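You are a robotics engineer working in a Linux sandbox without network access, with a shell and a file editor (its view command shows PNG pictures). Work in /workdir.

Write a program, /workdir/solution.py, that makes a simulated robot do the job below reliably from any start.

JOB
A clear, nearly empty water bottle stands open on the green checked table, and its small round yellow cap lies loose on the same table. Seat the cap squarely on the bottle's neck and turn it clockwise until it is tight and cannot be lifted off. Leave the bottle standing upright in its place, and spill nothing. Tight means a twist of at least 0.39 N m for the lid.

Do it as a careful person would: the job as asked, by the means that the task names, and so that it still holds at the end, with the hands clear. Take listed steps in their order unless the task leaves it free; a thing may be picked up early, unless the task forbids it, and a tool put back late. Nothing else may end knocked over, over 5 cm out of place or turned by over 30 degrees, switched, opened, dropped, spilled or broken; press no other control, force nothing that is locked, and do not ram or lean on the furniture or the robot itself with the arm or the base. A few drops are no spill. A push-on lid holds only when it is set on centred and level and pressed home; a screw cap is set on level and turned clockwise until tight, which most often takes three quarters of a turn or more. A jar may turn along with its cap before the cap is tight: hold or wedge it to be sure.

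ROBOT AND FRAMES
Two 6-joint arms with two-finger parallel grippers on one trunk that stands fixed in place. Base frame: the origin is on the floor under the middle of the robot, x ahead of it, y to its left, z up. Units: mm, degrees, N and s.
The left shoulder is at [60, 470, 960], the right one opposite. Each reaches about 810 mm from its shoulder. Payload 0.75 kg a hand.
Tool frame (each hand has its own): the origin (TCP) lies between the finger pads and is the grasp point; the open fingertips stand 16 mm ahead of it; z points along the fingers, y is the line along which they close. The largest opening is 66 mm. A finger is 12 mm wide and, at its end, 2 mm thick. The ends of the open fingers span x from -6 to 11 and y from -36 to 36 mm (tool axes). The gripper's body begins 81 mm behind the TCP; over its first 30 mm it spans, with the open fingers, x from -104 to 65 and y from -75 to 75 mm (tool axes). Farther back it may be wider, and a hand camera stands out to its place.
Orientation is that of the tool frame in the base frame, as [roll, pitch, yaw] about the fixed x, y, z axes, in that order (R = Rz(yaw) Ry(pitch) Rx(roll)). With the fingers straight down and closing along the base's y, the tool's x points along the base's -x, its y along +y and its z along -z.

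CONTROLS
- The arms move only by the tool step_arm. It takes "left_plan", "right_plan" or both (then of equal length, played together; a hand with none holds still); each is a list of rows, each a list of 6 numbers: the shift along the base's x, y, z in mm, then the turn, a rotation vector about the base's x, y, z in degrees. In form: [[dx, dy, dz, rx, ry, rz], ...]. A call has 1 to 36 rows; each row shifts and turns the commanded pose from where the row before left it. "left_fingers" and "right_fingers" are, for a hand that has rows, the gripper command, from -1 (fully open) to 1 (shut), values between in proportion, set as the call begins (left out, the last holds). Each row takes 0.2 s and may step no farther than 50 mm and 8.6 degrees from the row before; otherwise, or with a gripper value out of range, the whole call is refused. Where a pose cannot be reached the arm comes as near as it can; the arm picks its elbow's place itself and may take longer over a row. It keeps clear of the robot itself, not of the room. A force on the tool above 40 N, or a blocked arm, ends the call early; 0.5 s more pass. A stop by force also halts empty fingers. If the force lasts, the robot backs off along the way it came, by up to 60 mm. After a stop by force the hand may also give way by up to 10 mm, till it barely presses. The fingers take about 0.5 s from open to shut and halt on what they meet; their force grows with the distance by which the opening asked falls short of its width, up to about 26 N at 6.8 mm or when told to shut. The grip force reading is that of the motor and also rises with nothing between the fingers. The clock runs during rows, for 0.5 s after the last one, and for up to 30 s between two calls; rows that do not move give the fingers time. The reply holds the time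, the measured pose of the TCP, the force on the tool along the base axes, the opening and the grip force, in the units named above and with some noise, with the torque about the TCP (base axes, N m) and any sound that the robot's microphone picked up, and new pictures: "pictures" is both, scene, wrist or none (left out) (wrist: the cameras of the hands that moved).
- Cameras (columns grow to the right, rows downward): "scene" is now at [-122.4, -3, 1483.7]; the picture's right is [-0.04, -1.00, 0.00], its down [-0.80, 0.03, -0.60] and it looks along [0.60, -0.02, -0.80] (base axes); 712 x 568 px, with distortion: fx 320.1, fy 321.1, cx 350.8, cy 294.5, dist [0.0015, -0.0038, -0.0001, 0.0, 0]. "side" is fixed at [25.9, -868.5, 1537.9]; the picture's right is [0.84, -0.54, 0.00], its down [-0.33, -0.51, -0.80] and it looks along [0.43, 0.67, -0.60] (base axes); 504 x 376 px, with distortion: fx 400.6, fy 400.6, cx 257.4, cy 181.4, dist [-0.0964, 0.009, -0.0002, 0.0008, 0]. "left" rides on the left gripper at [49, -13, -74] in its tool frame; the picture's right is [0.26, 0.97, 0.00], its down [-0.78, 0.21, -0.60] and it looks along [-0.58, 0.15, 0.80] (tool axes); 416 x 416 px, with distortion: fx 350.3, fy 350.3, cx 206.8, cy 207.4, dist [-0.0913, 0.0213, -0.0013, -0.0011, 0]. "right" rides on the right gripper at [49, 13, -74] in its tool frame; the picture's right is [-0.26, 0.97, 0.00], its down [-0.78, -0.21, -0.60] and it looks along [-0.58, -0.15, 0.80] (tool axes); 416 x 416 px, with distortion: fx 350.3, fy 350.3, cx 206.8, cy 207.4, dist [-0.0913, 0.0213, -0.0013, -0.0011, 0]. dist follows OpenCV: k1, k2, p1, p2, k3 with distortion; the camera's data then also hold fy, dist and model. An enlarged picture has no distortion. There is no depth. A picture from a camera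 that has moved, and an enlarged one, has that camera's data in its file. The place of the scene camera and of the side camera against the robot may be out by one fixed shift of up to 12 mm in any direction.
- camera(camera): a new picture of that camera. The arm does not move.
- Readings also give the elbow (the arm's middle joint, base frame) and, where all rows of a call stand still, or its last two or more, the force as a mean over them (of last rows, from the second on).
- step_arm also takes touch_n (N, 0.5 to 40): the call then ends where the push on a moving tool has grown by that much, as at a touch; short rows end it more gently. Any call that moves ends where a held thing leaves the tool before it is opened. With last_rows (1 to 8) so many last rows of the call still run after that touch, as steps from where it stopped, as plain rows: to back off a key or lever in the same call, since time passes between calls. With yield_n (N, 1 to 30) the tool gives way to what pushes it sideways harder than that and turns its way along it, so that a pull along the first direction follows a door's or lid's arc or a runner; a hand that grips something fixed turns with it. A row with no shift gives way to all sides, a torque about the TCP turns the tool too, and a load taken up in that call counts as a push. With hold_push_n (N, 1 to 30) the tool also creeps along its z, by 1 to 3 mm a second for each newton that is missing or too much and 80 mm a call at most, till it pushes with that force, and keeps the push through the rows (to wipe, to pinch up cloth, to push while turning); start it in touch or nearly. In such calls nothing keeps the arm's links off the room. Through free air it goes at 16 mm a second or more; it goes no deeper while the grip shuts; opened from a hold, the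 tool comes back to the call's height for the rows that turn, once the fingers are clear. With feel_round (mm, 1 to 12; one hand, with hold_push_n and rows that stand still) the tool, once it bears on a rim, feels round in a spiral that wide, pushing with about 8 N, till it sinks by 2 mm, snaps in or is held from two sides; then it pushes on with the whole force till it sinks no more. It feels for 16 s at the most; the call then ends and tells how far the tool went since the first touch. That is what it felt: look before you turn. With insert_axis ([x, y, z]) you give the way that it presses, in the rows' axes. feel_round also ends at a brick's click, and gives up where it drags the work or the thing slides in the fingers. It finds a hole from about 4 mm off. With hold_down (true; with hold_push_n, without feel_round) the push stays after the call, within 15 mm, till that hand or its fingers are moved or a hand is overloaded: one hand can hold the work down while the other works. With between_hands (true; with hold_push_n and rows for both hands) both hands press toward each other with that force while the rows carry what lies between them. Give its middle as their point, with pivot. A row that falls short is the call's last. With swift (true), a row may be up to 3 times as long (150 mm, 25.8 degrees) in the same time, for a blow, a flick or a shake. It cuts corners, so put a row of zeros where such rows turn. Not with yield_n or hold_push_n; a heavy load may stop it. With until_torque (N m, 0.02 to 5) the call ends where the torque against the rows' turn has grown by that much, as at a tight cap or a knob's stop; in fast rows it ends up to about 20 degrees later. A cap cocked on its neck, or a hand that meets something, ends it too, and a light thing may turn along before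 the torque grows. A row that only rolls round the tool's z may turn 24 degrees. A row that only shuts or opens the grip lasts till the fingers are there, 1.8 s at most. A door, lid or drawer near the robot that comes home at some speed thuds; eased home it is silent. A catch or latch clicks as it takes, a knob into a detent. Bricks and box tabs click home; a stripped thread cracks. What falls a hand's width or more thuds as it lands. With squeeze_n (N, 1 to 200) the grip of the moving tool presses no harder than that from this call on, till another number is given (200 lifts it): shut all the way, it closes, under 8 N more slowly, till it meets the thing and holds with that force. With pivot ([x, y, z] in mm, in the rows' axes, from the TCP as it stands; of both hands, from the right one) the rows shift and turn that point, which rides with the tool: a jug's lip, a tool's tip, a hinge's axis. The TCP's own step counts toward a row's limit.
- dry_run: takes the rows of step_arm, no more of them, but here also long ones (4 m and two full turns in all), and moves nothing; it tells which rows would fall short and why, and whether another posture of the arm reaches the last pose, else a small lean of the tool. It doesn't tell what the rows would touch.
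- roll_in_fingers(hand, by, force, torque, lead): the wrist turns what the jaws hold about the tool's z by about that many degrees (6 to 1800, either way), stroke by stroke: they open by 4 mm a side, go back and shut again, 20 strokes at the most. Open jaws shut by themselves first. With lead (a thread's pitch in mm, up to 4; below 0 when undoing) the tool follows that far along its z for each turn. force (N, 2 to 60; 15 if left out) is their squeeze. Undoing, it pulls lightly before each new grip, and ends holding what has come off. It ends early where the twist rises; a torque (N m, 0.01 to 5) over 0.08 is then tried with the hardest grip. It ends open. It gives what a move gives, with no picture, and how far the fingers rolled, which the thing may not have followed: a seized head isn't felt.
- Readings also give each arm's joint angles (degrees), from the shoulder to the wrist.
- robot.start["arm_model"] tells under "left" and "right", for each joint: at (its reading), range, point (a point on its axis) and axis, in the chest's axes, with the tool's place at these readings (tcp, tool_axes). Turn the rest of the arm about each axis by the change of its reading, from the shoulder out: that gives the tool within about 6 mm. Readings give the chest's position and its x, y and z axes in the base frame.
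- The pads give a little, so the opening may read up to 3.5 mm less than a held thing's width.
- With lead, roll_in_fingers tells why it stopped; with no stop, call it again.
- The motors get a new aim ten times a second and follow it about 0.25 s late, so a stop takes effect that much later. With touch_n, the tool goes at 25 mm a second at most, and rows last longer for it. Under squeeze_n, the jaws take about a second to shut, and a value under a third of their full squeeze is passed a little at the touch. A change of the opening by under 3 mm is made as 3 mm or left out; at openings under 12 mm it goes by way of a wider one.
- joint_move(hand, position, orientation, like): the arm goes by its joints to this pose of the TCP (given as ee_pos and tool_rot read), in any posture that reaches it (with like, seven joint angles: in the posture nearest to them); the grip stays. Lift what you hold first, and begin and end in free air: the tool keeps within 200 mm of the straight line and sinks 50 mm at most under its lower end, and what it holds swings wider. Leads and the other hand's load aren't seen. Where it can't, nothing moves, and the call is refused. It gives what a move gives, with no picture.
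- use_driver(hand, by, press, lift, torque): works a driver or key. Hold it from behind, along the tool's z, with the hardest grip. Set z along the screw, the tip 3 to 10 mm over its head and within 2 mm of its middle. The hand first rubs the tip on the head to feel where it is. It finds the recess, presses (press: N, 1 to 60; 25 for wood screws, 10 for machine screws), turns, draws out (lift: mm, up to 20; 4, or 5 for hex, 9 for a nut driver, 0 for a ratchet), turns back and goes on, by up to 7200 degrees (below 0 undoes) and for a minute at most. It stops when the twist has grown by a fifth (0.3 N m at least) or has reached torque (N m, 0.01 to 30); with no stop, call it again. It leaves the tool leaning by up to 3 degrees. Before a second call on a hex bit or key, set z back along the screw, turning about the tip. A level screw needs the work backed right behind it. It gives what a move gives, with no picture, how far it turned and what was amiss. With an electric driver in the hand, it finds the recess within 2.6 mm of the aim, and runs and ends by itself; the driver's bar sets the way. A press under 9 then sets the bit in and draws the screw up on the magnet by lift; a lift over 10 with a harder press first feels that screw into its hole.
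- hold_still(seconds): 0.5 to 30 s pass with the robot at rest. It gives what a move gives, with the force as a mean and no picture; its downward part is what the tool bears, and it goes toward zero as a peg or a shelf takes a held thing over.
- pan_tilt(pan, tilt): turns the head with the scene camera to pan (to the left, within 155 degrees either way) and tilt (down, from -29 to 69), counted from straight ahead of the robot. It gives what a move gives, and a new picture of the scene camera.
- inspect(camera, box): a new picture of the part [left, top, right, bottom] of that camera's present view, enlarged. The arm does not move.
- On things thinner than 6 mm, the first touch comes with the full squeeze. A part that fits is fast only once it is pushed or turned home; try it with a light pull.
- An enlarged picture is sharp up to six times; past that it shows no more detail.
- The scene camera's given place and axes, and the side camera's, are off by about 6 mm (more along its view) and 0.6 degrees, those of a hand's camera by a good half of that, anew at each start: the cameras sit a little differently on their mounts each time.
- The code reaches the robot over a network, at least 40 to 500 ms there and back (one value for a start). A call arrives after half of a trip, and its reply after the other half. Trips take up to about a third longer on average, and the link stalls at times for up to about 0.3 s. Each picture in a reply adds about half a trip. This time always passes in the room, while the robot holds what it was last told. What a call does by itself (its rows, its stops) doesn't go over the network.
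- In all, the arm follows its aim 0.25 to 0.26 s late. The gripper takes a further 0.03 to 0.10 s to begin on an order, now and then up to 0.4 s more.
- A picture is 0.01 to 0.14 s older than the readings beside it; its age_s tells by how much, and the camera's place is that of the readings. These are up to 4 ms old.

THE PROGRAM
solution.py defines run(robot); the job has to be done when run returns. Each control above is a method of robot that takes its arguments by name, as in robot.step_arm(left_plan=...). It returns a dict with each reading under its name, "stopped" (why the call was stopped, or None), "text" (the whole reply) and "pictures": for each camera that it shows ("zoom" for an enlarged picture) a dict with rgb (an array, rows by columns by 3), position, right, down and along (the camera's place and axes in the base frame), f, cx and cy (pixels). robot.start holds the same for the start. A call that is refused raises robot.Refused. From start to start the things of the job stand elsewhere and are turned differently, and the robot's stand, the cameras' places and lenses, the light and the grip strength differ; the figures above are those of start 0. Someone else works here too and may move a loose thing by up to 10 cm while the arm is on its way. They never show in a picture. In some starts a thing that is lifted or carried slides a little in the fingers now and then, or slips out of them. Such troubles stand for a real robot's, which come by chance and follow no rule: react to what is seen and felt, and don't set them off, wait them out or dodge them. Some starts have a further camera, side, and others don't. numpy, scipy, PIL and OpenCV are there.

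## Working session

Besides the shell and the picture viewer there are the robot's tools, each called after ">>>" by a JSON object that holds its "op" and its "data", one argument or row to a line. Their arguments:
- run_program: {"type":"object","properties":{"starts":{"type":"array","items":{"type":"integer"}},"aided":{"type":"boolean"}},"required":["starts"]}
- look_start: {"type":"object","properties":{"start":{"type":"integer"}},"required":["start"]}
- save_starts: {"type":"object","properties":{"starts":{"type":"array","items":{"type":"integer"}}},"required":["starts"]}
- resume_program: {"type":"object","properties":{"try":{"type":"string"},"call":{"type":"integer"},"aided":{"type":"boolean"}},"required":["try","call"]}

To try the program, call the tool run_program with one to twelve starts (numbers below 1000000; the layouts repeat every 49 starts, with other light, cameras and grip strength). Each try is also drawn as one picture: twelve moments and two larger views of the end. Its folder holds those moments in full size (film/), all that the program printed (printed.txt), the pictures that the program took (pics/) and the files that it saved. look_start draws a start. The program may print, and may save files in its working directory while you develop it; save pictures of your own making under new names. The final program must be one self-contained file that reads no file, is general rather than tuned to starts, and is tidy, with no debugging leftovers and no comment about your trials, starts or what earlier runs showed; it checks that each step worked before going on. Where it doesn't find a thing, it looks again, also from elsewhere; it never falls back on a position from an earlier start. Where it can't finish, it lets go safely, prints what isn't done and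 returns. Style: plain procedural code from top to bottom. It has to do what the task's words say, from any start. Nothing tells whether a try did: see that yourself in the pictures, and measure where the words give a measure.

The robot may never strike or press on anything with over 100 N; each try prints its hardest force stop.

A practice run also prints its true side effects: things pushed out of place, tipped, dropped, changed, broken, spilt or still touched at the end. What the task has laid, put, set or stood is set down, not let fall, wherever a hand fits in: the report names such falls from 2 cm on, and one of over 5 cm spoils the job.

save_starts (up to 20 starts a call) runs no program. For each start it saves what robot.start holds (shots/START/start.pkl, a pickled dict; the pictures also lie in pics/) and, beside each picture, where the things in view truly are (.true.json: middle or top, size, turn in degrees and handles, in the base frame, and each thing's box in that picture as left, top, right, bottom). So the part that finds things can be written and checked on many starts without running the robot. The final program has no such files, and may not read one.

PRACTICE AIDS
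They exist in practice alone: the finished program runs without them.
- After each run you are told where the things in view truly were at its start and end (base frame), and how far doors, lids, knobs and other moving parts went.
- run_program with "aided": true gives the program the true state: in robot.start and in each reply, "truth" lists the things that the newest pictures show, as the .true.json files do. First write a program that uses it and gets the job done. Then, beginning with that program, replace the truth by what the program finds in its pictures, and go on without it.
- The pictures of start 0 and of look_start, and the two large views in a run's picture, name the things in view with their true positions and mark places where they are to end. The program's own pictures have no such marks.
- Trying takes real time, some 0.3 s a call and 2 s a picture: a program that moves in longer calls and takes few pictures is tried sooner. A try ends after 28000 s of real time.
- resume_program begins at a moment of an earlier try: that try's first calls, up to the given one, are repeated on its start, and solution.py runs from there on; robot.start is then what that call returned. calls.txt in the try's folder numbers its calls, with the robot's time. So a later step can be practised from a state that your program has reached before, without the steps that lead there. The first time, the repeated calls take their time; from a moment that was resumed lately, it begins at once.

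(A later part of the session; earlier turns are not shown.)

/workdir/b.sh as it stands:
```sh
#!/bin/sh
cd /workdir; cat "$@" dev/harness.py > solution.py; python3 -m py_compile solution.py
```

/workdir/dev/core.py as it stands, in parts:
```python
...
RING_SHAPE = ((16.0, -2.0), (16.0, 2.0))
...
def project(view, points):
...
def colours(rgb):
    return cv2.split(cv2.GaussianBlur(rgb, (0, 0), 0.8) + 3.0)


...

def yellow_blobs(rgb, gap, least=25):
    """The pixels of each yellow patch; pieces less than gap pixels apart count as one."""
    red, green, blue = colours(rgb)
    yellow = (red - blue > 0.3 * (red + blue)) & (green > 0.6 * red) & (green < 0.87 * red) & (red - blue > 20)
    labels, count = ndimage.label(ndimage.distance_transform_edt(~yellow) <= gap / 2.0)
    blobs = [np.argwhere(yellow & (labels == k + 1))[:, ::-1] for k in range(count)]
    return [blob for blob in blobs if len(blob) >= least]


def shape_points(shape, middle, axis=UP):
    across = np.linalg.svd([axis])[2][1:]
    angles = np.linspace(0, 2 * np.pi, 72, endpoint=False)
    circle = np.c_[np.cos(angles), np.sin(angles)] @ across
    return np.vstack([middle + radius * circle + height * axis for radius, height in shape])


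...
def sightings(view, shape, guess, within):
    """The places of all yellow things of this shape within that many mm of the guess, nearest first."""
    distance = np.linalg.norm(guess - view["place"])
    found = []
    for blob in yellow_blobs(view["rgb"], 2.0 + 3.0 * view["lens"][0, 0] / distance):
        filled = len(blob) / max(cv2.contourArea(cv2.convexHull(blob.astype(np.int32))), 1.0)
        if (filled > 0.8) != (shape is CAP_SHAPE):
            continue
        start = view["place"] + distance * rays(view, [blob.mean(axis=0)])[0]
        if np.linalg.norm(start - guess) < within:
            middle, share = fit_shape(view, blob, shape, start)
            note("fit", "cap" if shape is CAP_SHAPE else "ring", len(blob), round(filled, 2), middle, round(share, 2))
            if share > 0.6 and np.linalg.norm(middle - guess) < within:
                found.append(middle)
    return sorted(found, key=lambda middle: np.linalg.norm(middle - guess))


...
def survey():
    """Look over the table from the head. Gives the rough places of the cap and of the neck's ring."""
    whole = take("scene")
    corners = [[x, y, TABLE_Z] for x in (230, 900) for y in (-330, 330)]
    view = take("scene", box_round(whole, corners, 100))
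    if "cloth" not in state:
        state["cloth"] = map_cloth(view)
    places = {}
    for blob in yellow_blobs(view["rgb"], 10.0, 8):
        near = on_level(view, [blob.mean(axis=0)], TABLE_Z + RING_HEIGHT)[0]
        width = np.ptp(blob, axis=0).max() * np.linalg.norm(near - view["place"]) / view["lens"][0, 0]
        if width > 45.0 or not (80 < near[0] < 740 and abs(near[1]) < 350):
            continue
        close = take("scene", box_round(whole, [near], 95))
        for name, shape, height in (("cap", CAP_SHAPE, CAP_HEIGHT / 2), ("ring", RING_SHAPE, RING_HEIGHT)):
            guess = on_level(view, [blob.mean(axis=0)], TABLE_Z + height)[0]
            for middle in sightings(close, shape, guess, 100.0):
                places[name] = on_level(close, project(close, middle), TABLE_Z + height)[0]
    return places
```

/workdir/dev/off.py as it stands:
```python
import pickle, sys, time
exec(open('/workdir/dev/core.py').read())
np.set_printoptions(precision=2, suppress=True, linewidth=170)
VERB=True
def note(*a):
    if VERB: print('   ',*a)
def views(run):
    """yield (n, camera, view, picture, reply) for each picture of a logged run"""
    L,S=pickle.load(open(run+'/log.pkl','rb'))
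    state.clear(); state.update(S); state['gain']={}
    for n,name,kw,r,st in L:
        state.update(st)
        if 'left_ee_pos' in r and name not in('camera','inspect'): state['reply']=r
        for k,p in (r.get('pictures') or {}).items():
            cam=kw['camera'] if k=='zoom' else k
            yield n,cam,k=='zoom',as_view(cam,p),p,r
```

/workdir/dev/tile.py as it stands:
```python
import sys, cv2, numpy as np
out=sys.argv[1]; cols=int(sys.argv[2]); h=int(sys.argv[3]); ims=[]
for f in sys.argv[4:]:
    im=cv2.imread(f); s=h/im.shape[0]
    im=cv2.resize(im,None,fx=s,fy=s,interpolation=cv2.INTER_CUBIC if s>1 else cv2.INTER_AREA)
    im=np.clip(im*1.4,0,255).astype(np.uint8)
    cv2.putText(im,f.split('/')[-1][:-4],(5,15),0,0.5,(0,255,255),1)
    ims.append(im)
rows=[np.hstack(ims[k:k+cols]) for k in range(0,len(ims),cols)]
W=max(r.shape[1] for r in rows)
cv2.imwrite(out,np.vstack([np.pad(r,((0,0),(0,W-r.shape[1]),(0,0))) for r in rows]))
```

View /workdir/my/a.png

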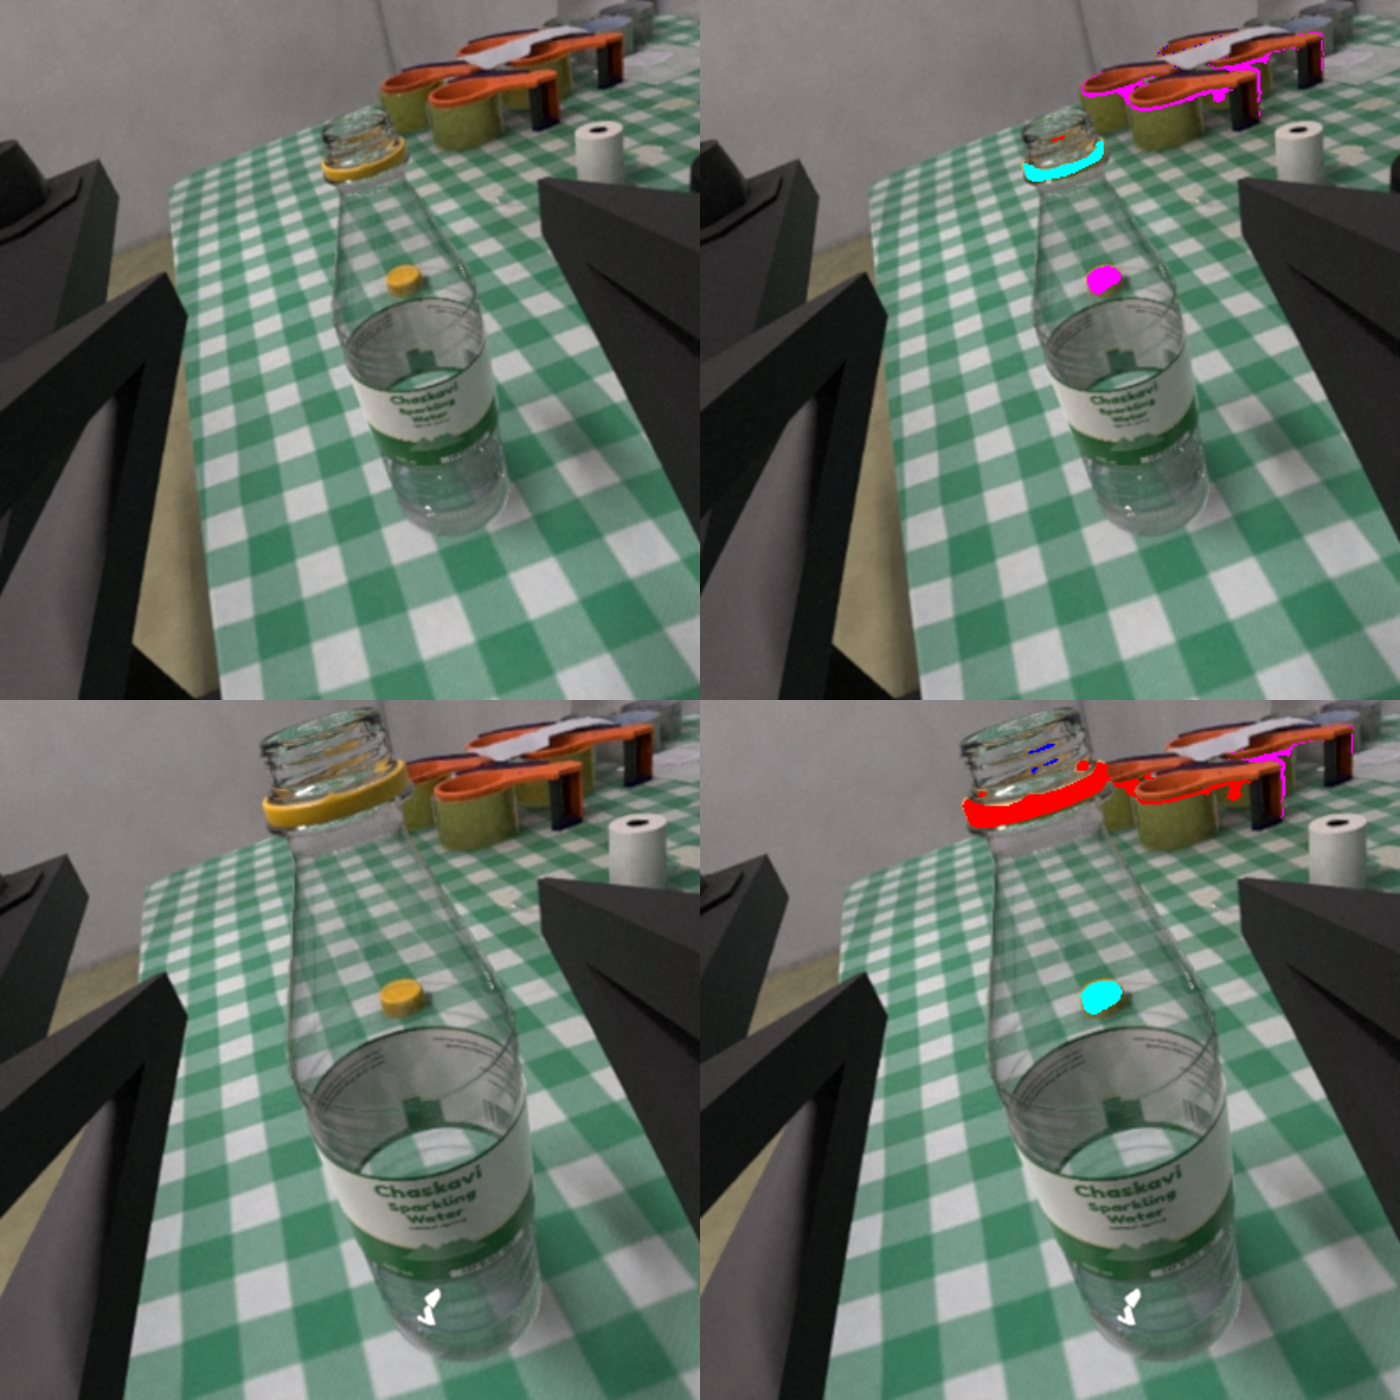

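```bash
cd /workdir && cat > /tmp/t9.py <<'E'
exec(open('dev/off.py').read())
for n,cam,z,v,p,r in views('runs/010_start6'):
    if n!=21: continue
    red,green,blue=colours(v['rgb'])
    sl=np.s_[20:100,140:380]
    def show(a,lo,hi):
        return cv2.resize(cv2.applyColorMap(np.clip((a[sl]-lo)/(hi-lo)*255,0,255).astype(np.uint8),cv2.COLORMAP_JET),None,fx=5,fy=5,interpolation=cv2.INTER_NEAREST)
    im=cv2.resize(np.clip(v['rgb'][sl]*1.3,0,255).astype(np.uint8)[...,::-1],None,fx=5,fy=5,interpolation=cv2.INTER_NEAREST)
    hue=(green-blue)/np.maximum(red-blue,1)
    cv2.imwrite('my/a.png',np.vstack([im,show(np.where(red-blue>20,hue,2),0.2,1.2),show(red-blue,0,130)]))
    for q in [(200,65),(165,70),(238,45),(255,50),(315,55),(290,52)]:
        print(q,red[q[1],q[0]],green[q[1],q[0]],blue[q[1],q[0]],hue[q[1],q[0]])
E
python3 /tmp/t9.py
```

```text
(200, 65) 75.796555 58.145496 12.933208 0.7192154
(165, 70) 129.67552 96.27252 19.252523 0.69749963
(238, 45) 81.88075 66.98863 27.742401 0.72492474
(255, 50) 67.19205 54.249317 17.992994 0.7369314
(315, 55) 65.48828 54.902863 19.483149 0.7699079
(290, 52) 118.69632 53.89605 24.992422 0.30845705
```

View /workdir/my/a.png

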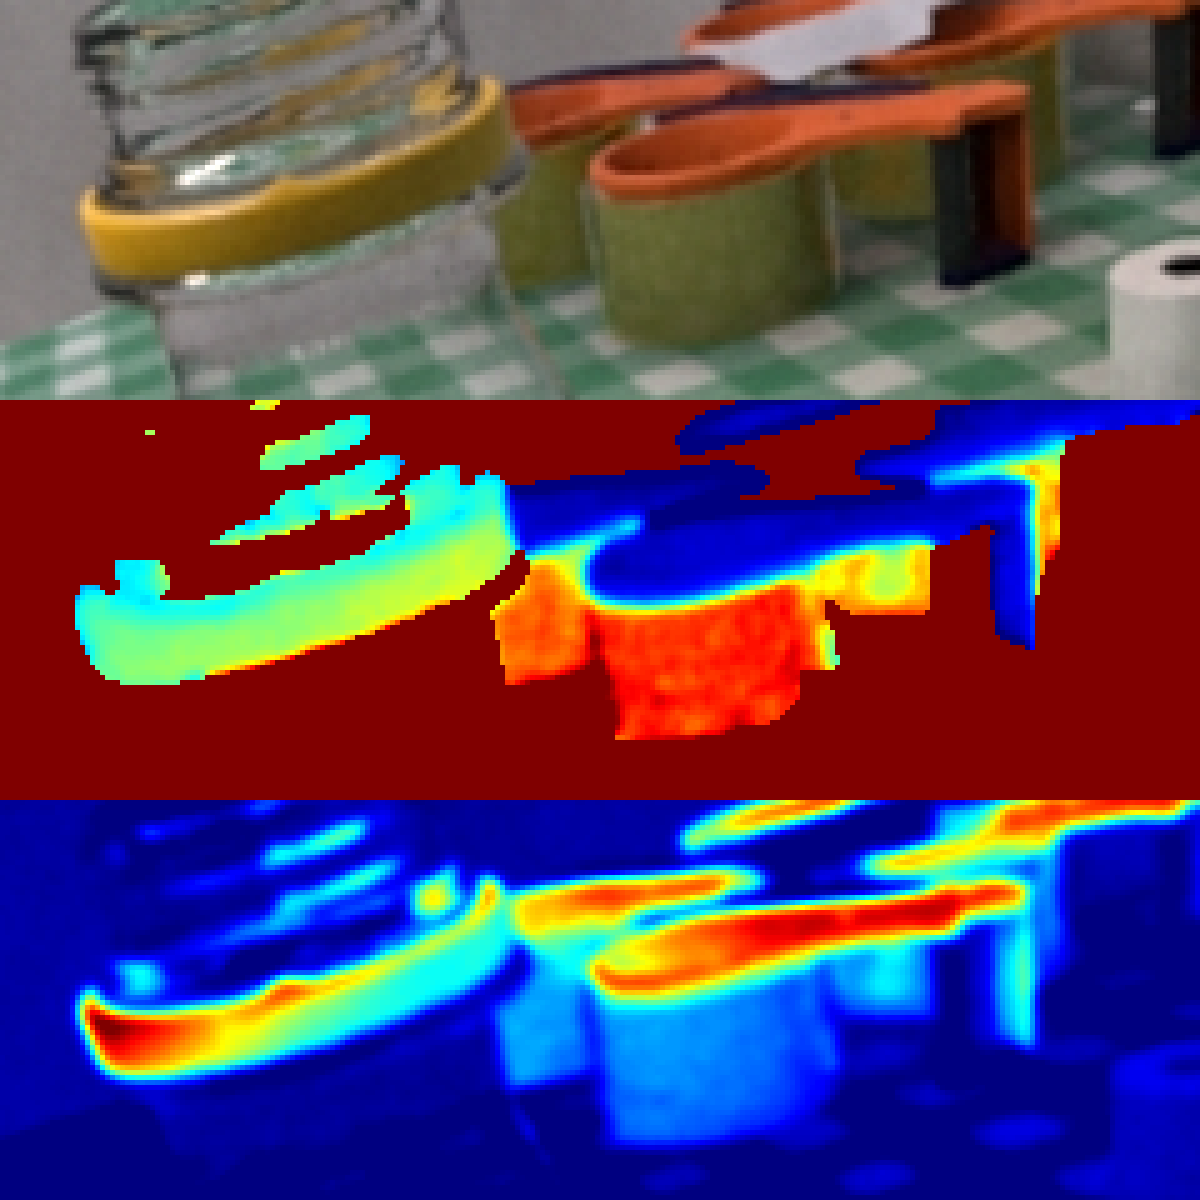

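```bash
cd /workdir && python3 - <<'E'
s=open('dev/core.py').read()
old=s[s.index('def yellow_blobs'):s.index('def shape_points')]
new='''def yellow_blobs(rgb, grain):
    """The pixels of each yellow patch, without threads that are thinner than twice grain pixels."""
    red, green, blue = colours(rgb)
    hue = (green - blue) / np.maximum(red - blue, 1.0)
    yellow = (red - blue > 0.3 * (red + blue)) & (red - blue > 20) & (hue > 0.45) & (hue < 0.88)
    core = ndimage.distance_transform_edt(yellow & (hue > 0.52) & (hue < 0.8)) > grain
    if not core.any():
        return []
    labels, count = ndimage.label(ndimage.distance_transform_edt(~core) <= 2.2 * grain + 1.0)
    return [np.argwhere(yellow & (labels == k + 1))[:, ::-1] for k in range(count)]


'''
s=s.replace(old,new)
s=s.replace('''    for blob in yellow_blobs(view["rgb"], 2.0 + 3.0 * view["lens"][0, 0] / distance):
        filled''','''    scale = view["lens"][0, 0] / distance
    for blob in yellow_blobs(view["rgb"], scale):
        if len(blob) < 40 * scale ** 2:
            continue
        filled''')
s=s.replace('yellow_blobs(view["rgb"], 10.0, 8)','yellow_blobs(view["rgb"], 1.0)')
open('dev/core.py','w').write(s)
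E
cat > /tmp/t8.py <<'E'
exec(open('dev/off.py').read())
out=[]
for n,cam,z,v,p,r in views(sys.argv[1]):
    if n not in map(int,sys.argv[2:]): continue
    im=np.clip(v['rgb']*1.3,0,255).astype(np.uint8)
    T={t['name']:np.array(t['centre'],float) for t in r['truth']}
    g=T['water bottle']+[0,0,93]
    sc=v['lens'][0,0]/np.linalg.norm(g-v['place'])
    print(n,cam,sc)
    for k,b in enumerate(yellow_blobs(v['rgb'],sc)): im[b[:,1],b[:,0]]=[(255,0,255),(0,0,255),(255,0,0),(0,255,255)][k%4]
    for m in sightings(v,RING_SHAPE,g,100):
        for q in project(v,shape_points(RING_SHAPE,m)): cv2.circle(im,tuple(int(round(c)) for c in q),0,(255,255,255))
    im=cv2.resize(im,(int(im.shape[1]*500/im.shape[0]),500)); out.append(im[:,(im.shape[1]-500)//2:][:,:500])
while len(out)%3: out.append(out[0]*0)
cv2.imwrite('my/a.png',np.vstack([np.hstack(out[i:i+3]) for i in range(0,len(out),3)])[...,::-1])
E
python3 /tmp/t8.py runs/010_start6 5 7 9 17 18 21
```

```text
5 scene 0.893720116544492
    fit ring 100 0.67 [ 457.67 -132.53  879.91] 0.92
7 scene 2.54740722035531
9 scene 2.54740722035531
    fit ring 395 0.64 [ 659.96 -180.1   690.54] 0.57
    fit ring 901 0.37 [ 402.47 -120.35  941.17] 1.0
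17 right 1.5570087811538773
    fit ring 384 0.61 [ 394.4  -100.68  954.24] 1.0
18 right 8.971537706872471
    fit ring 13579 0.53 [ 398.01 -107.24  952.87] 1.0
21 right 2.5811386174353306
    fit ring 1184 0.64 [ 398.   -110.85  955.15] 1.0
```

View /workdir/my/a.png

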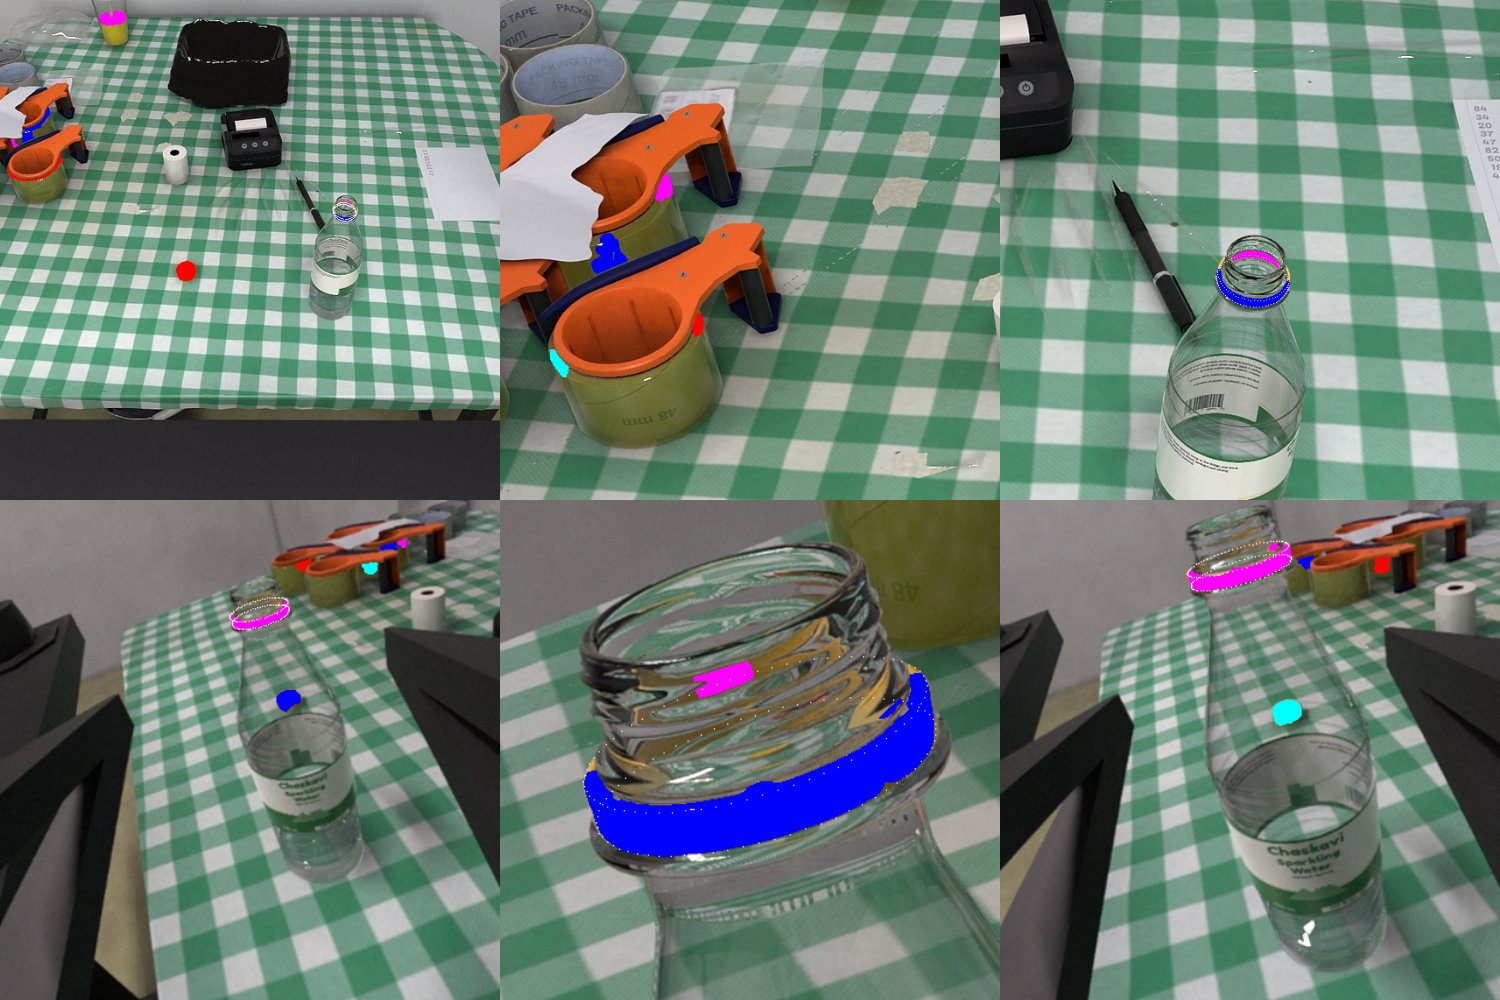

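```bash
cd /workdir && sed -i 's/^CAP_SHAPE = .*/CAP_SHAPE = ((15.6, -6.5), (15.6, 5.0), (14.4, 6.5))/; s/^RING_SHAPE = .*/RING_SHAPE = ((15.7, -2.2), (15.7, 2.0))/' dev/core.py && ./b.sh dev/core.py dev/job1.py
```

```text
(no output)
```

>>> {"op": "run_program", "data": {
  "starts": [6],
  "aided": true
}}

```text
start 6: the program ran to its end; ended at 102 s after 71 calls; force stops 0; side effects: water bottle was pushed out of place; water bottle is still touched; water bottle/cap is still touched; picture: runs/011_start6/film.png
truly, at the start (base frame, mm): water bottle middle [395.0, -116.0, 856.0], turned -16.0 degrees; lid middle [450.0, 100.0, 756.0], turned -90.0 degrees
truly, at the end (base frame, mm): water bottle middle [427.0, 136.0, 865.0], turned -16.0 degrees; lid middle [403.0, 139.0, 1038.0], turned -105.0 degrees; full paper roll middle [668.0, 133.0, 778.0], turned 60.0 degrees; printer feed button middle [698.0, 13.0, 796.0], slid to -0.0 (shut 0.0, open 2.0); printer test button middle [701.0, -5.0, 796.0], slid to -0.0 (shut 0.0, open 2.0); ballpoint pen middle [604.0, -98.0, 755.0], turned -73.0 degrees; printer power button middle [705.0, -24.0, 796.0], slid to -0.0 (shut 0.0, open 2.0); packing tape roll middle [644.0, 371.0, 776.0], turned -34.0 degrees; lid release button middle [745.0, 50.0, 798.0], slid to -0.0 (shut 0.0, open 3.0); tape dispenser middle [677.0, 354.0, 783.0], turned -34.0 degrees; dispenser roller middle [709.0, 312.0, 780.0], turned to 0.0 degrees (shut 0.0, open 360.0); label printer middle [743.0, 2.0, 775.0], turned -80.0 degrees; paper end middle [746.0, 2.0, 790.0], its own corners [[747.0, 30.0, 764.0], [756.0, -25.0, 764.0], [763.0, -24.0, 808.0], [754.0, 31.0, 808.0]], 40% lying open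; printer lid middle [770.0, 7.0, 801.0], turned to 0.3 degrees (shut 0.0, open 112.0); dispenser roller middle [688.0, 439.0, 780.0], turned to 0.0 degrees (shut 0.0, open 360.0); tape dispenser middle [659.0, 483.0, 783.0], turned -38.0 degrees
truly, parts that move: printer power button slides from 0 (shut) to 2 (open) mm: -0 at the start, -0 to -0 on the way, -0 at the end; printer test button slides from 0 (shut) to 2 (open) mm: -0 at the start, -0 to -0 on the way, -0 at the end; printer feed button slides from 0 (shut) to 2 (open) mm: -0 at the start, -0 to -0 on the way, -0 at the end; lid release button slides from 0 (shut) to 3 (open) mm: -0 at the start, -0 to -0 on the way, -0 at the end; printer lid turns from 0 (shut) to 112 (open) degrees: 0.3 at the start, 0.3 to 0.3 on the way, 0.3 at the end; pen button slides from 0 (shut) to 5 (open) mm: -0 at the start, -0 to -0 on the way, -0 at the end; dispenser roller turns from 0 (shut) to 360 (open) degrees: 0 at the start, 0 to 0 on the way, 0 at the end; dispenser roller turns from 0 (shut) to 360 (open) degrees: 0 at the start, 0 to 0 on the way, 0 at the end
1 R [425.8, 138.5, 950.3] q7 28.8 F [-13.0, -18.0, 3.5] M [0.28, -0.05, 0.1] op 32.5/30.7    | bottle [426, 137, 873] y-16.0 t1 | lid [375, 260, 1043] y-105.0 t1
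 59  89.5 R [425.5, 140.5, 952.3] q7 29.3 F [-3.2, -8.2, -4.3] M [0.2, -0.18, 0.26] op 32.5/31.0    | bottle [425, 139, 875] y-16.0 t1 | lid [374, 260, 1043] y-105.0 t1
 60 camera ['right'] | bottle [425, 139, 875] y-16.0 t1 | lid [374, 260, 1043] y-105.0 t1
    lean right [0.7 0.7 0.7 0.7 0.7] [-0.2  1.8 -1.6] [-2.5 -1.3 -7.9] 1761
    945.1694534949294
 61  91.7 R [423.9, 140.6, 954.5] q7 27.9 F [2.5, 5.9, 1.4] M [-0.22, 0.19, -0.23] op 32.5/31.1    | bottle [426, 140, 877] y-16.0 t2 | lid [374, 260, 1043] y-105.0 t1
 62  93.1 R [426.2, 138.9, 949.7] q7 28.4 F [2.0, 1.5, 3.2] M [0.25, -0.13, 0.21] op 32.5/30.9    | bottle [427, 138, 872] y-16.0 t1 | lid [374, 260, 1043] y-105.0 t1
 63 camera ['right'] | bottle [427, 137, 872] y-16.0 t1 | lid [374, 260, 1043] y-105.0 t1
    lean right [0.7 0.7 0.7 0.7 0.7] [-0.5  2.1 -1.6] [-1.9 -0.5 -4.4] 1808
    944.786905377784
 64  95.2 R [426.2, 138.6, 942.3] q7 28.0 F [2.5, 2.0, -3.5] M [0.33, -0.01, 0.1] op 32.5/31.5 {'touch_n': 4} stopped in row 3 (right hand): the force on the tool changed by as much as was asked; the commanded pose now l  | bottle [427, 137, 865] y-16.0 t1 | lid [374, 260, 1043] y-105.0 t1
 65 camera ['right'] | bottle [427, 137, 865] y-16.0 t1 | lid [374, 260, 1043] y-105.0 t1
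    lean right [0.7 0.7 0.7 0.7 0.7] [-1.2  1.5 -1.8] [-5.4  0.3 -0.4] 1784
    941.0714534336855
    fit ring 2925 0.54 [426.7 141.8 962.4] 1.0
 66 inspect ['right', [98, 33, 279, 214]] | bottle [427, 137, 865] y-16.0 t1 | lid [374, 260, 1043] y-105.0 t1
    fit ring 14932 0.54 [426.9 141.5 962.4] 1.0
    ring in hand [20.1 -0.1  2.5]
 67  98.7 L [408.5, 140.4, 1043.6] q7 43.8 F [-15.8, 16.7, -10.0] M [-0.17, -0.32, -0.02] op 30.2/32.0    | bottle [427, 136, 865] y-16.0 t1 | lid [405, 139, 1036] y-105.0 t2
 68 100.1 L [406.9, 140.0, 1045.2] q7 44.0 F [-5.1, 6.1, -9.3] M [-0.3, -0.19, -0.07] op 30.2/31.7    | bottle [427, 136, 865] y-16.0 t1 | lid [403, 139, 1037] y-105.0 t2
 69 camera ['left'] | bottle [427, 136, 865] y-16.0 t1 | lid [403, 139, 1037] y-105.0 t2
    lean left [1. 1. 1. 1. 1.] [-2.2  0.6  1.4] [-3.9  2.   8.5] 2535
    1053.4748487427812
    None
 70 camera ['scene'] | bottle [427, 136, 865] y-16.0 t1 | lid [403, 139, 1038] y-105.0 t2
 71 inspect ['scene', [231, 225, 350, 320]] | bottle [427, 136, 865] y-16.0 t1 | lid [403, 139, 1038] y-105.0 t2
```

```bash
cd /workdir && sed -n '22,200p' runs/011_start6/printed.txt | cut -c1-210 | head -90; ls runs/011_start6/pics | tr '\n' ' '
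```

```text
    fit cap 304 0.92 [1881.7 1257.4 -178.9] 0.6
    fit cap 245 1.04 [1900.9  874.8 -317.3] 0.12
    fit cap 382 0.89 [1313.5  794.7  155. ] 0.1
    fit cap 262 1.02 [2062.9 1350.5 -558. ] 0.32
 10 inspect ['scene', [186, 212, 306, 307]] | bottle [395, -116, 856] y-16.0 t0
    fit cap 394 1.01 [2307.6 1037.  -365.7] 0.37
    fit cap 1070 0.89 [989.4 538.1 577.6] 0.35
    fit cap 247 1.06 [ 3585.9  1613.1 -1851.1] 0.55
    fit cap 383 0.87 [1501.5  900.9  -19. ] 0.08
 11 inspect ['scene', [161, 219, 280, 314]] | bottle [395, -116, 856] y-16.0 t0
    fit cap 1050 0.9 [1004.4  545.3  564.6] 0.37
    fit cap 378 0.86 [1559.2 1058.5   89.7] 0.6
    fit cap 248 1.05 [ 3502.3  1574.6 -1775.4] 0.45
    fit cap 142 1.01 [2111.9 1376.8 -539.8] 0.4
    fit cap 382 0.88 [1384.5  833.8   90.9] 0.07
    fit cap 274 1.04 [2203.7 1439.9 -695.1] 0.22
 12 inspect ['scene', [343, 234, 462, 329]] | bottle [395, -116, 856] y-16.0 t0
    fit ring 393 0.63 [ 655.7 -179.2  694.4] 0.57
    fit ring 907 0.36 [ 392.7 -118.2  951.8] 1.0
 13 inspect ['scene', [342, 243, 461, 338]] | bottle [395, -116, 856] y-16.0 t0
    fit ring 382 0.63 [ 660.9 -180.3  688.9] 0.54
    fit ring 901 0.36 [ 393.4 -118.3  951. ] 1.0
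 14 inspect ['scene', [256, 272, 375, 367]] | bottle [395, -116, 856] y-16.0 t0
    fit cap 3553 1.01 [449.6 101.8 751.9] 1.0
 15 camera ['left'] | bottle [395, -116, 856] y-16.0 t0
    mount left [ 4.3 -3.1  3.5] [-0.   0.1  0.  -0.2]
 16 camera ['right'] | bottle [395, -116, 856] y-16.0 t0
    mount right [ 1.9 -0.4 -2. ] [-0.1 -0.3  0.1  0.3]
 17  22.4 R [419.8, -379.6, 1100.5] q7 59.0 F [1.1, -1.2, 5.3] M [-0.29, 0.13, -0.21] op 66.1/0.1    | bottle [395, -116, 856] y-16.0 t0
 18  24.9 R [361.0, -243.4, 1059.1] q7 44.2 F [13.9, 0.0, -5.3] M [0.14, -0.05, 0.35] op 66.1/0.1    | bottle [395, -116, 856] y-16.0 t0
 19  26.7 R [359.0, -244.1, 979.5] q7 25.1 F [3.6, 2.4, 7.0] M [-0.37, 0.12, -0.03] op 66.1/0.1    | bottle [395, -116, 856] y-16.0 t0 | lid [450, 100, 756] y-90.0 t0
 20 camera ['right'] | bottle [395, -116, 856] y-16.0 t0 | lid [450, 100, 756] y-90.0 t0
    mount right [ 1.2  0.5 -1.9] [-0.1 -0.3  0.1  0.3]
    lean right [0.  0.8 0.8 0.8 0.8] [-1.1  1.1 -1.6] [-7.8 -6.8  0.1] 3201
    977.8944210126552
    fit ring 392 0.63 [ 397.8 -107.5  952.9] 1.0
 21 inspect ['right', [179, 61, 249, 131]] | bottle [395, -116, 856] y-16.0 t0 | lid [450, 100, 756] y-90.0 t0
    fit ring 13502 0.52 [ 397.6 -110.5  953.7] 1.0
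 22  30.4 R [378.9, -172.6, 932.1] q7 16.7 F [-8.8, -4.7, 7.0] M [-0.33, 0.1, -0.04] op 66.1/0.0    | bottle [395, -116, 856] y-16.0 t0 | lid [450, 100, 756] y-90.0 t0
 23 camera ['right'] | bottle [395, -116, 856] y-16.0 t0 | lid [450, 100, 756] y-90.0 t0
    mount right [ 1.3  0.3 -1.9] [-0.1 -0.5  0.1  0.4]
    lean right [0.8 0.8 0.8 0.7 0.8] [-1.2  1.2 -1.4] [-6.4 -6.2 -3. ] 3433
    929.0145119983024
    fit ring 1144 0.66 [ 397.7 -111.5  955. ] 1.0
 24 inspect ['right', [137, 0, 250, 113]] | bottle [395, -116, 856] y-16.0 t0 | lid [450, 100, 756] y-90.0 t0
    fit ring 15610 0.62 [ 397.9 -112.2  954.9] 1.0
    ring in hand [23.4  0.2 63.1]
 25  33.3 R [389.4, -144.9, 934.9] q7 17.9 F [-9.7, -6.9, 4.9] M [0.24, -0.1, 0.19] op 66.1/0.1    | bottle [395, -116, 856] y-16.0 t0 | lid [450, 100, 756] y-90.0 t0
 26 camera ['right'] | bottle [395, -116, 856] y-16.0 t0 | lid [450, 100, 756] y-90.0 t0
    mount right [ 1.4  0.5 -2. ] [-0.2 -0.9  0.2  0.8]
    lean right [0.8 0.8 0.8 0.8 0.8] [-1.1  1.1 -1.4] [-3.  46.3 -3.7] 3392
    931.3816610575795
    fit ring 1743 0.59 [ 397.1 -112.1  954.9] 0.84
 27 inspect ['right', [118, 16, 256, 153]] | bottle [395, -116, 856] y-16.0 t0 | lid [450, 100, 756] y-90.0 t0
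    fit ring 15036 0.56 [ 397.3 -112.9  955.1] 0.97
    ring in hand [20.2 -2.  32.8]
 28  36.1 R [397.7, -117.1, 934.4] q7 19.0 F [-9.8, -8.0, 5.1] M [0.23, -0.16, 0.19] op 66.1/0.0    | bottle [395, -116, 856] y-16.0 t0 | lid [450, 100, 756] y-90.0 t0
 29 camera ['right'] | bottle [395, -116, 856] y-16.0 t0 | lid [450, 100, 756] y-90.0 t0
    mount right [ 1.5  0.5 -2.4] [-0.2 -0.8  0.2  0.7]
    lean right [0.8 0.8 0.8 0.8 0.8] [-1.2  1.3 -1.4] [-4.8 -4.7 -3.1] 3256
    931.1890665754726
    fit ring 2832 0.54 [ 396.8 -112.7  954.8] 0.97
 30 inspect ['right', [92, 34, 271, 213]] | bottle [395, -116, 856] y-16.0 t0 | lid [450, 100, 756] y-90.0 t0
    fit ring 14788 0.54 [ 396.9 -112.9  954.8] 1.0
    ring in hand [20.4 -2.1  3.7]
 31  38.8 R [395.4, -115.9, 935.2] q7 18.2 F [6.2, 4.1, -3.8] M [-0.3, 0.11, -0.19] op 66.1/0.0    | bottle [395, -116, 856] y-16.0 t0 | lid [450, 100, 756] y-90.0 t0
 32  43.1 R [393.7, -115.7, 934.7] q7 18.1 F [3.5, 2.8, -0.2] M [-0.04, 0.09, -0.11] op 33.1/7.1 {'right_fingers': 1.0}   | bottle [393, -116, 857] y-16.0 t1 | lid [450, 100, 756] y-90.0 t0
 33  45.1 R [393.5, -115.8, 934.7] q7 18.1 F [1.7, 1.9, -0.7] M [-0.07, 0.08, -0.08] op 32.5/31.1 {'right_fingers': 1.0}   | bottle [393, -116, 857] y-16.0 t1 | lid [450, 100, 756] y-90.0 t0
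 34 camera ['right'] | bottle [393, -116, 857] y-16.0 t1 | lid [450, 100, 756] y-90.0 t0
    lean right [0.6 0.7 0.  0.7 0.4] [-0.8  1.2 -1.5] [-6.2 -2.9 -7. ] 2087
    928.1289645422911
    fit ring 2862 0.53 [ 394.2 -112.7  954.9] 1.0
 35 inspect ['right', [99, 32, 279, 213]] | bottle [393, -116, 857] y-16.0 t1 | lid [450, 100, 756] y-90.0 t0
    fit ring 14649 0.55 [ 394.2 -112.9  954.8] 1.0
    ring in hand [20.1 -0.   3. ]
 36 camera ['scene'] | bottle [393, -116, 857] y-16.0 t1 | lid [450, 100, 756] y-90.0 t0
 37 inspect ['scene', [340, 237, 459, 332]] | bottle [393, -116, 857] y-16.0 t1 | lid [450, 100, 756] y-90.0 t0
 38  50.9 L [445.3, 102.3, 1045.6] q7 42.9 F [-0.4, 1.4, 2.9] M [-0.3, -0.2, -0.12] op 66.1/0.1    | bottle [393, -116, 857] y-16.0 t1 | lid [450, 100, 756] y-90.0 t0
 39  53.4 L [431.5, 104.3, 861.9] q7 44.6 F [2.6, -2.4, 6.2] M [0.27, 0.25, -0.02] op 66.1/0.1    | bottle [393, -116, 857] y-16.0 t1 | lid [450, 100, 756] y-90.0 t0
 40 camera ['left'] | bottle [393, -116, 857] y-16.0 t1 | lid [450, 100, 756] y-90.0 t0
    mount left [ 4.4 -2.5  2.4] [-0.1  0.2  0.1 -0.3]
    lean left [1. 1. 1. 1. 1.] [-2.1  0.5  1.9] [-4.4 -1.1  6.2] 5057
    867.0760372003966
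    fit cap 2789 1.02 [452.6 103.7 750. ] 1.0
 41 inspect ['left', [159, 79, 242, 162]] | bottle [393, -116, 857] y-16.0 t1 | lid [450, 100, 756] y-90.0 t0
    fit cap 68631 0.98 [452.  103.7 751.4] 1.0
 42  57.0 L [449.4, 105.1, 788.6] q7 44.4 F [-14.9, 13.7, 3.8] M [0.18, 0.32, 0.13] op 66.1/0.0    | bottle [393, -116, 857] y-16.0 t1 | lid [450, 100, 756] y-90.0 t0
 43  58.4 L [452.8, 105.2, 790.0] q7 44.3 F [-8.8, 7.7, -0.6] M [0.09, -0.04, 0.01] op 66.1/0.1    | bottle [393, -116, 857] y-16.0 t1 | lid [450, 100, 756] y-90.0 t0
 44  59.8 L [452.1, 103.4, 790.9] q7 44.6 F [-5.3, 6.2, -2.6] M [-0.08, -0.25, -0.06] op 66.1/0.0    | bottle [393, -116, 857] y-16.0 t1 | lid [450, 100, 756] y-90.0 t0
 45 camera ['left'] | bottle [393, -116, 857] y-16.0 t1 | lid [450, 100, 756] y-90.0 t0
000_left.json 000_left.png 000_right.json 000_right.png 000_scene.json 000_scene.png 000_side.json 000_side.png 004_scene.json 004_scene.png 005_scene.json 005_scene.png 006_zoom.json 006_zoom.png 007_zoom.json 007_zoom.png 008_zoom.json 008_zoom.png 009_zoom.json 009_zoom.png 010_zoom.json 010_zoom.png 011_zoom.json 011_zoom.png 012_zoom.json 012_zoom.png 013_zoom.json 013_zoom.png 015_zoom.json 015_zoom.png 016_zoom.json 016_zoom.png 017_left.json 017_left.png 018_right.json 018_right.png 023_right.json 023_right.png 024_zoom.json 024_zoom.png 027_right.json 027_right.png 028_zoom.json 028_zoom.png 031_right.json 031_right.png 032_zoom.json 032_zoom.png 034_right.json 034_right.png 035_zoom.json 035_zoom.png 041_right.json 041_right.png 042_zoom.json 042_zoom.png 043_scene.json 043_scene.png 044_zoom.json 044_zoom.png 048_left.json 048_left.png 049_zoom.json 049_zoom.png 054_left.json 054_left.png 055_zoom.json 055_zoom.png 057_left.json 057_left.png 058_zoom.json 058_zoom.png 064_left.json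 064_left.png 065_zoom.json 065_zoom.png 073_right.json 073_right.png 077_right.json 077_right.png 079_right.json 079_right.png 080_zoom.json 080_zoom.png 084_left.json 084_left.png 085_scene.json 085_scene.png 086_zoom.json 086_zoom.png 
```

View /workdir/runs/011_start6/film.png

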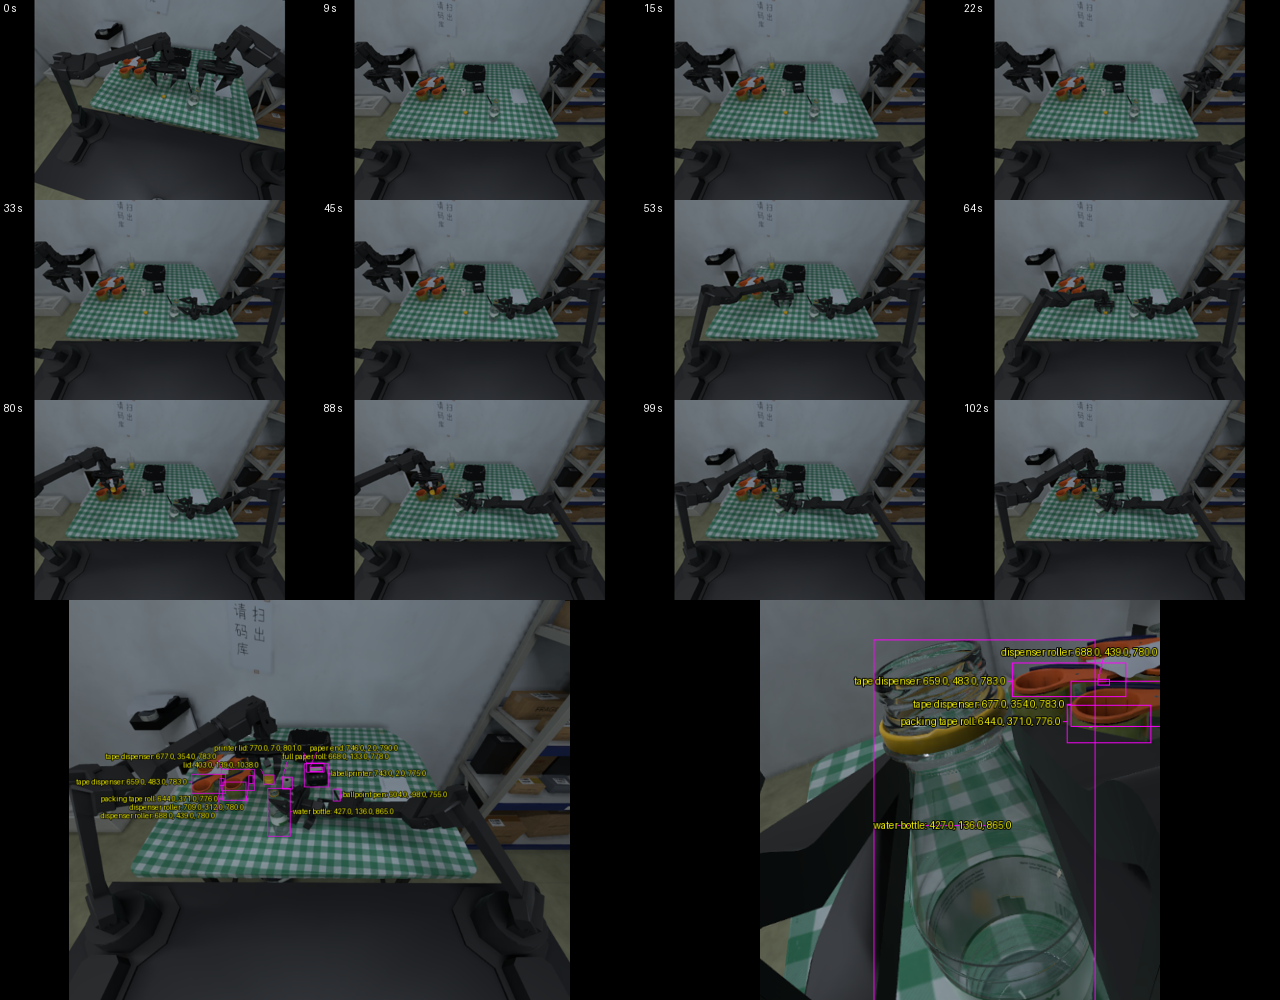

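```bash
cd /workdir && sed -n '112,145p' runs/011_start6/printed.txt | cut -c1-210; cd runs/011_start6/pics; python3 ../../../dev/tile.py ../../../my/a.png 4 380 041_right.png 044_zoom.png 057_left.png 064_left.png 065_zoom.png 079_right.png 084_left.png 086_zoom.png
```

```text
    mount left [ 4.6 -2.6  2.6] [-0.1  0.3  0.1 -0.3]
    lean left [1. 1. 1. 1. 1.] [-2.1  0.4  1.9] [-5.6 -2.   4.1] 4883
    795.1656395422052
    fit cap 6975 1.01 [452.  103.7 751.7] 1.0
 46 inspect ['left', [148, 77, 277, 206]] | bottle [393, -116, 857] y-16.0 t1 | lid [450, 100, 756] y-90.0 t0
    fit cap 70425 0.98 [451.9 103.8 752.3] 0.98
    cap in hand [ 0.2  0.5 38.6]
 47  62.9 L [452.8, 104.5, 764.9] q7 44.6 F [0.6, -0.8, 4.0] M [0.17, 0.35, 0.1] op 66.1/0.1    | bottle [393, -116, 857] y-16.0 t1 | lid [450, 100, 756] y-90.0 t0
 48 camera ['left'] | bottle [393, -116, 857] y-16.0 t1 | lid [450, 100, 756] y-90.0 t0
    mount left [ 4.4 -2.6  2.4] [-0.1  0.3  0.1 -0.4]
    lean left [1. 1. 1. 1. 1.] [-2.2  0.4  2. ] [-6.3 -2.2  3.8] 4185
    768.6236036373948
    fit cap 10219 1.0 [452.5 103.9 752.8] 1.0
 49 inspect ['left', [132, 103, 290, 260]] | bottle [393, -116, 857] y-16.0 t1 | lid [450, 100, 756] y-90.0 t0
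    fit cap 69315 0.99 [452.3 104.  753. ] 0.92
    cap in hand [ 0.5 -0.5 11.9]
 50  71.8 L [452.8, 104.8, 764.2] q7 44.3 F [5.4, -5.8, 7.1] M [0.3, 0.38, -0.01] op 44.4/3.3 {'left_fingers': 1.0}   | bottle [393, -116, 857] y-16.0 t1 | lid [450, 100, 756] y-90.0 t0
 51  73.8 L [452.9, 105.1, 764.2] q7 44.3 F [5.6, -6.2, 7.7] M [0.25, 0.33, -0.02] op 30.4/32.9 {'left_fingers': 1.0}   | bottle [393, -116, 857] y-16.0 t1 | lid [450, 102, 757] y-90.0 t0
 52  75.8 L [450.8, 105.2, 858.9] q7 43.8 F [-2.5, 1.3, -7.7] M [-0.15, -0.31, -0.01] op 30.4/33.1    | bottle [393, -116, 857] y-16.0 t1 | lid [448, 103, 851] y-90.0 t1
 53 camera ['left'] | bottle [393, -116, 857] y-16.0 t1 | lid [448, 103, 851] y-90.0 t1
    fit cap 11245 0.98 [449.7 105.7 848.9] 0.62
 54 inspect ['left', [135, 102, 296, 263]] | bottle [393, -116, 857] y-16.0 t1 | lid [448, 102, 852] y-90.0 t1
    fit cap 73320 0.96 [450.1 105.9 848.7] 0.62
    cap in hand [ 0.5  0.6 10.2]
 55  80.0 L [387.6, 255.3, 1062.5] q7 34.2 F [11.7, -9.5, 2.2] M [-0.17, -0.31, 0.05] op 30.2/32.4    | bottle [393, -116, 857] y-16.0 t1 | lid [384, 253, 1054] y-105.0 t1
 56  81.5 L [378.8, 261.2, 1051.5] q7 34.2 F [14.9, -9.5, 4.8] M [0.1, 0.37, 0.06] op 30.2/31.6    | bottle [393, -116, 857] y-16.0 t1 | lid [375, 259, 1043] y-105.0 t1
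 57  83.3 R [396.0, -116.2, 950.7] q7 21.8 F [10.2, 4.6, -13.0] M [0.33, -0.09, 0.03] op 32.5/31.0    | bottle [394, -118, 873] y-17.0 t1 | lid [375, 259, 1043] y-105.0 t1
 58  88.1 R [425.8, 138.5, 950.3] q7 28.8 F [-13.0, -18.0, 3.5] M [0.28, -0.05, 0.1] op 32.5/30.7    | bottle [426, 137, 873] y-16.0 t1 | lid [375, 260, 1043] y-105.0 t1
 59  89.5 R [425.5, 140.5, 952.3] q7 29.3 F [-3.2, -8.2, -4.3] M [0.2, -0.18, 0.26] op 32.5/31.0    | bottle [425, 139, 875] y-16.0 t1 | lid [374, 260, 1043] y-105.0 t1
 60 camera ['right'] | bottle [425, 139, 875] y-16.0 t1 | lid [374, 260, 1043] y-105.0 t1
    lean right [0.7 0.7 0.7 0.7 0.7] [-0.2  1.8 -1.6] [-2.5 -1.3 -7.9] 1761
    945.1694534949294
 61  91.7 R [423.9, 140.6, 954.5] q7 27.9 F [2.5, 5.9, 1.4] M [-0.22, 0.19, -0.23] op 32.5/31.1    | bottle [426, 140, 877] y-16.0 t2 | lid [374, 260, 1043] y-105.0 t1
 62  93.1 R [426.2, 138.9, 949.7] q7 28.4 F [2.0, 1.5, 3.2] M [0.25, -0.13, 0.21] op 32.5/30.9    | bottle [427, 138, 872] y-16.0 t1 | lid [374, 260, 1043] y-105.0 t1
```

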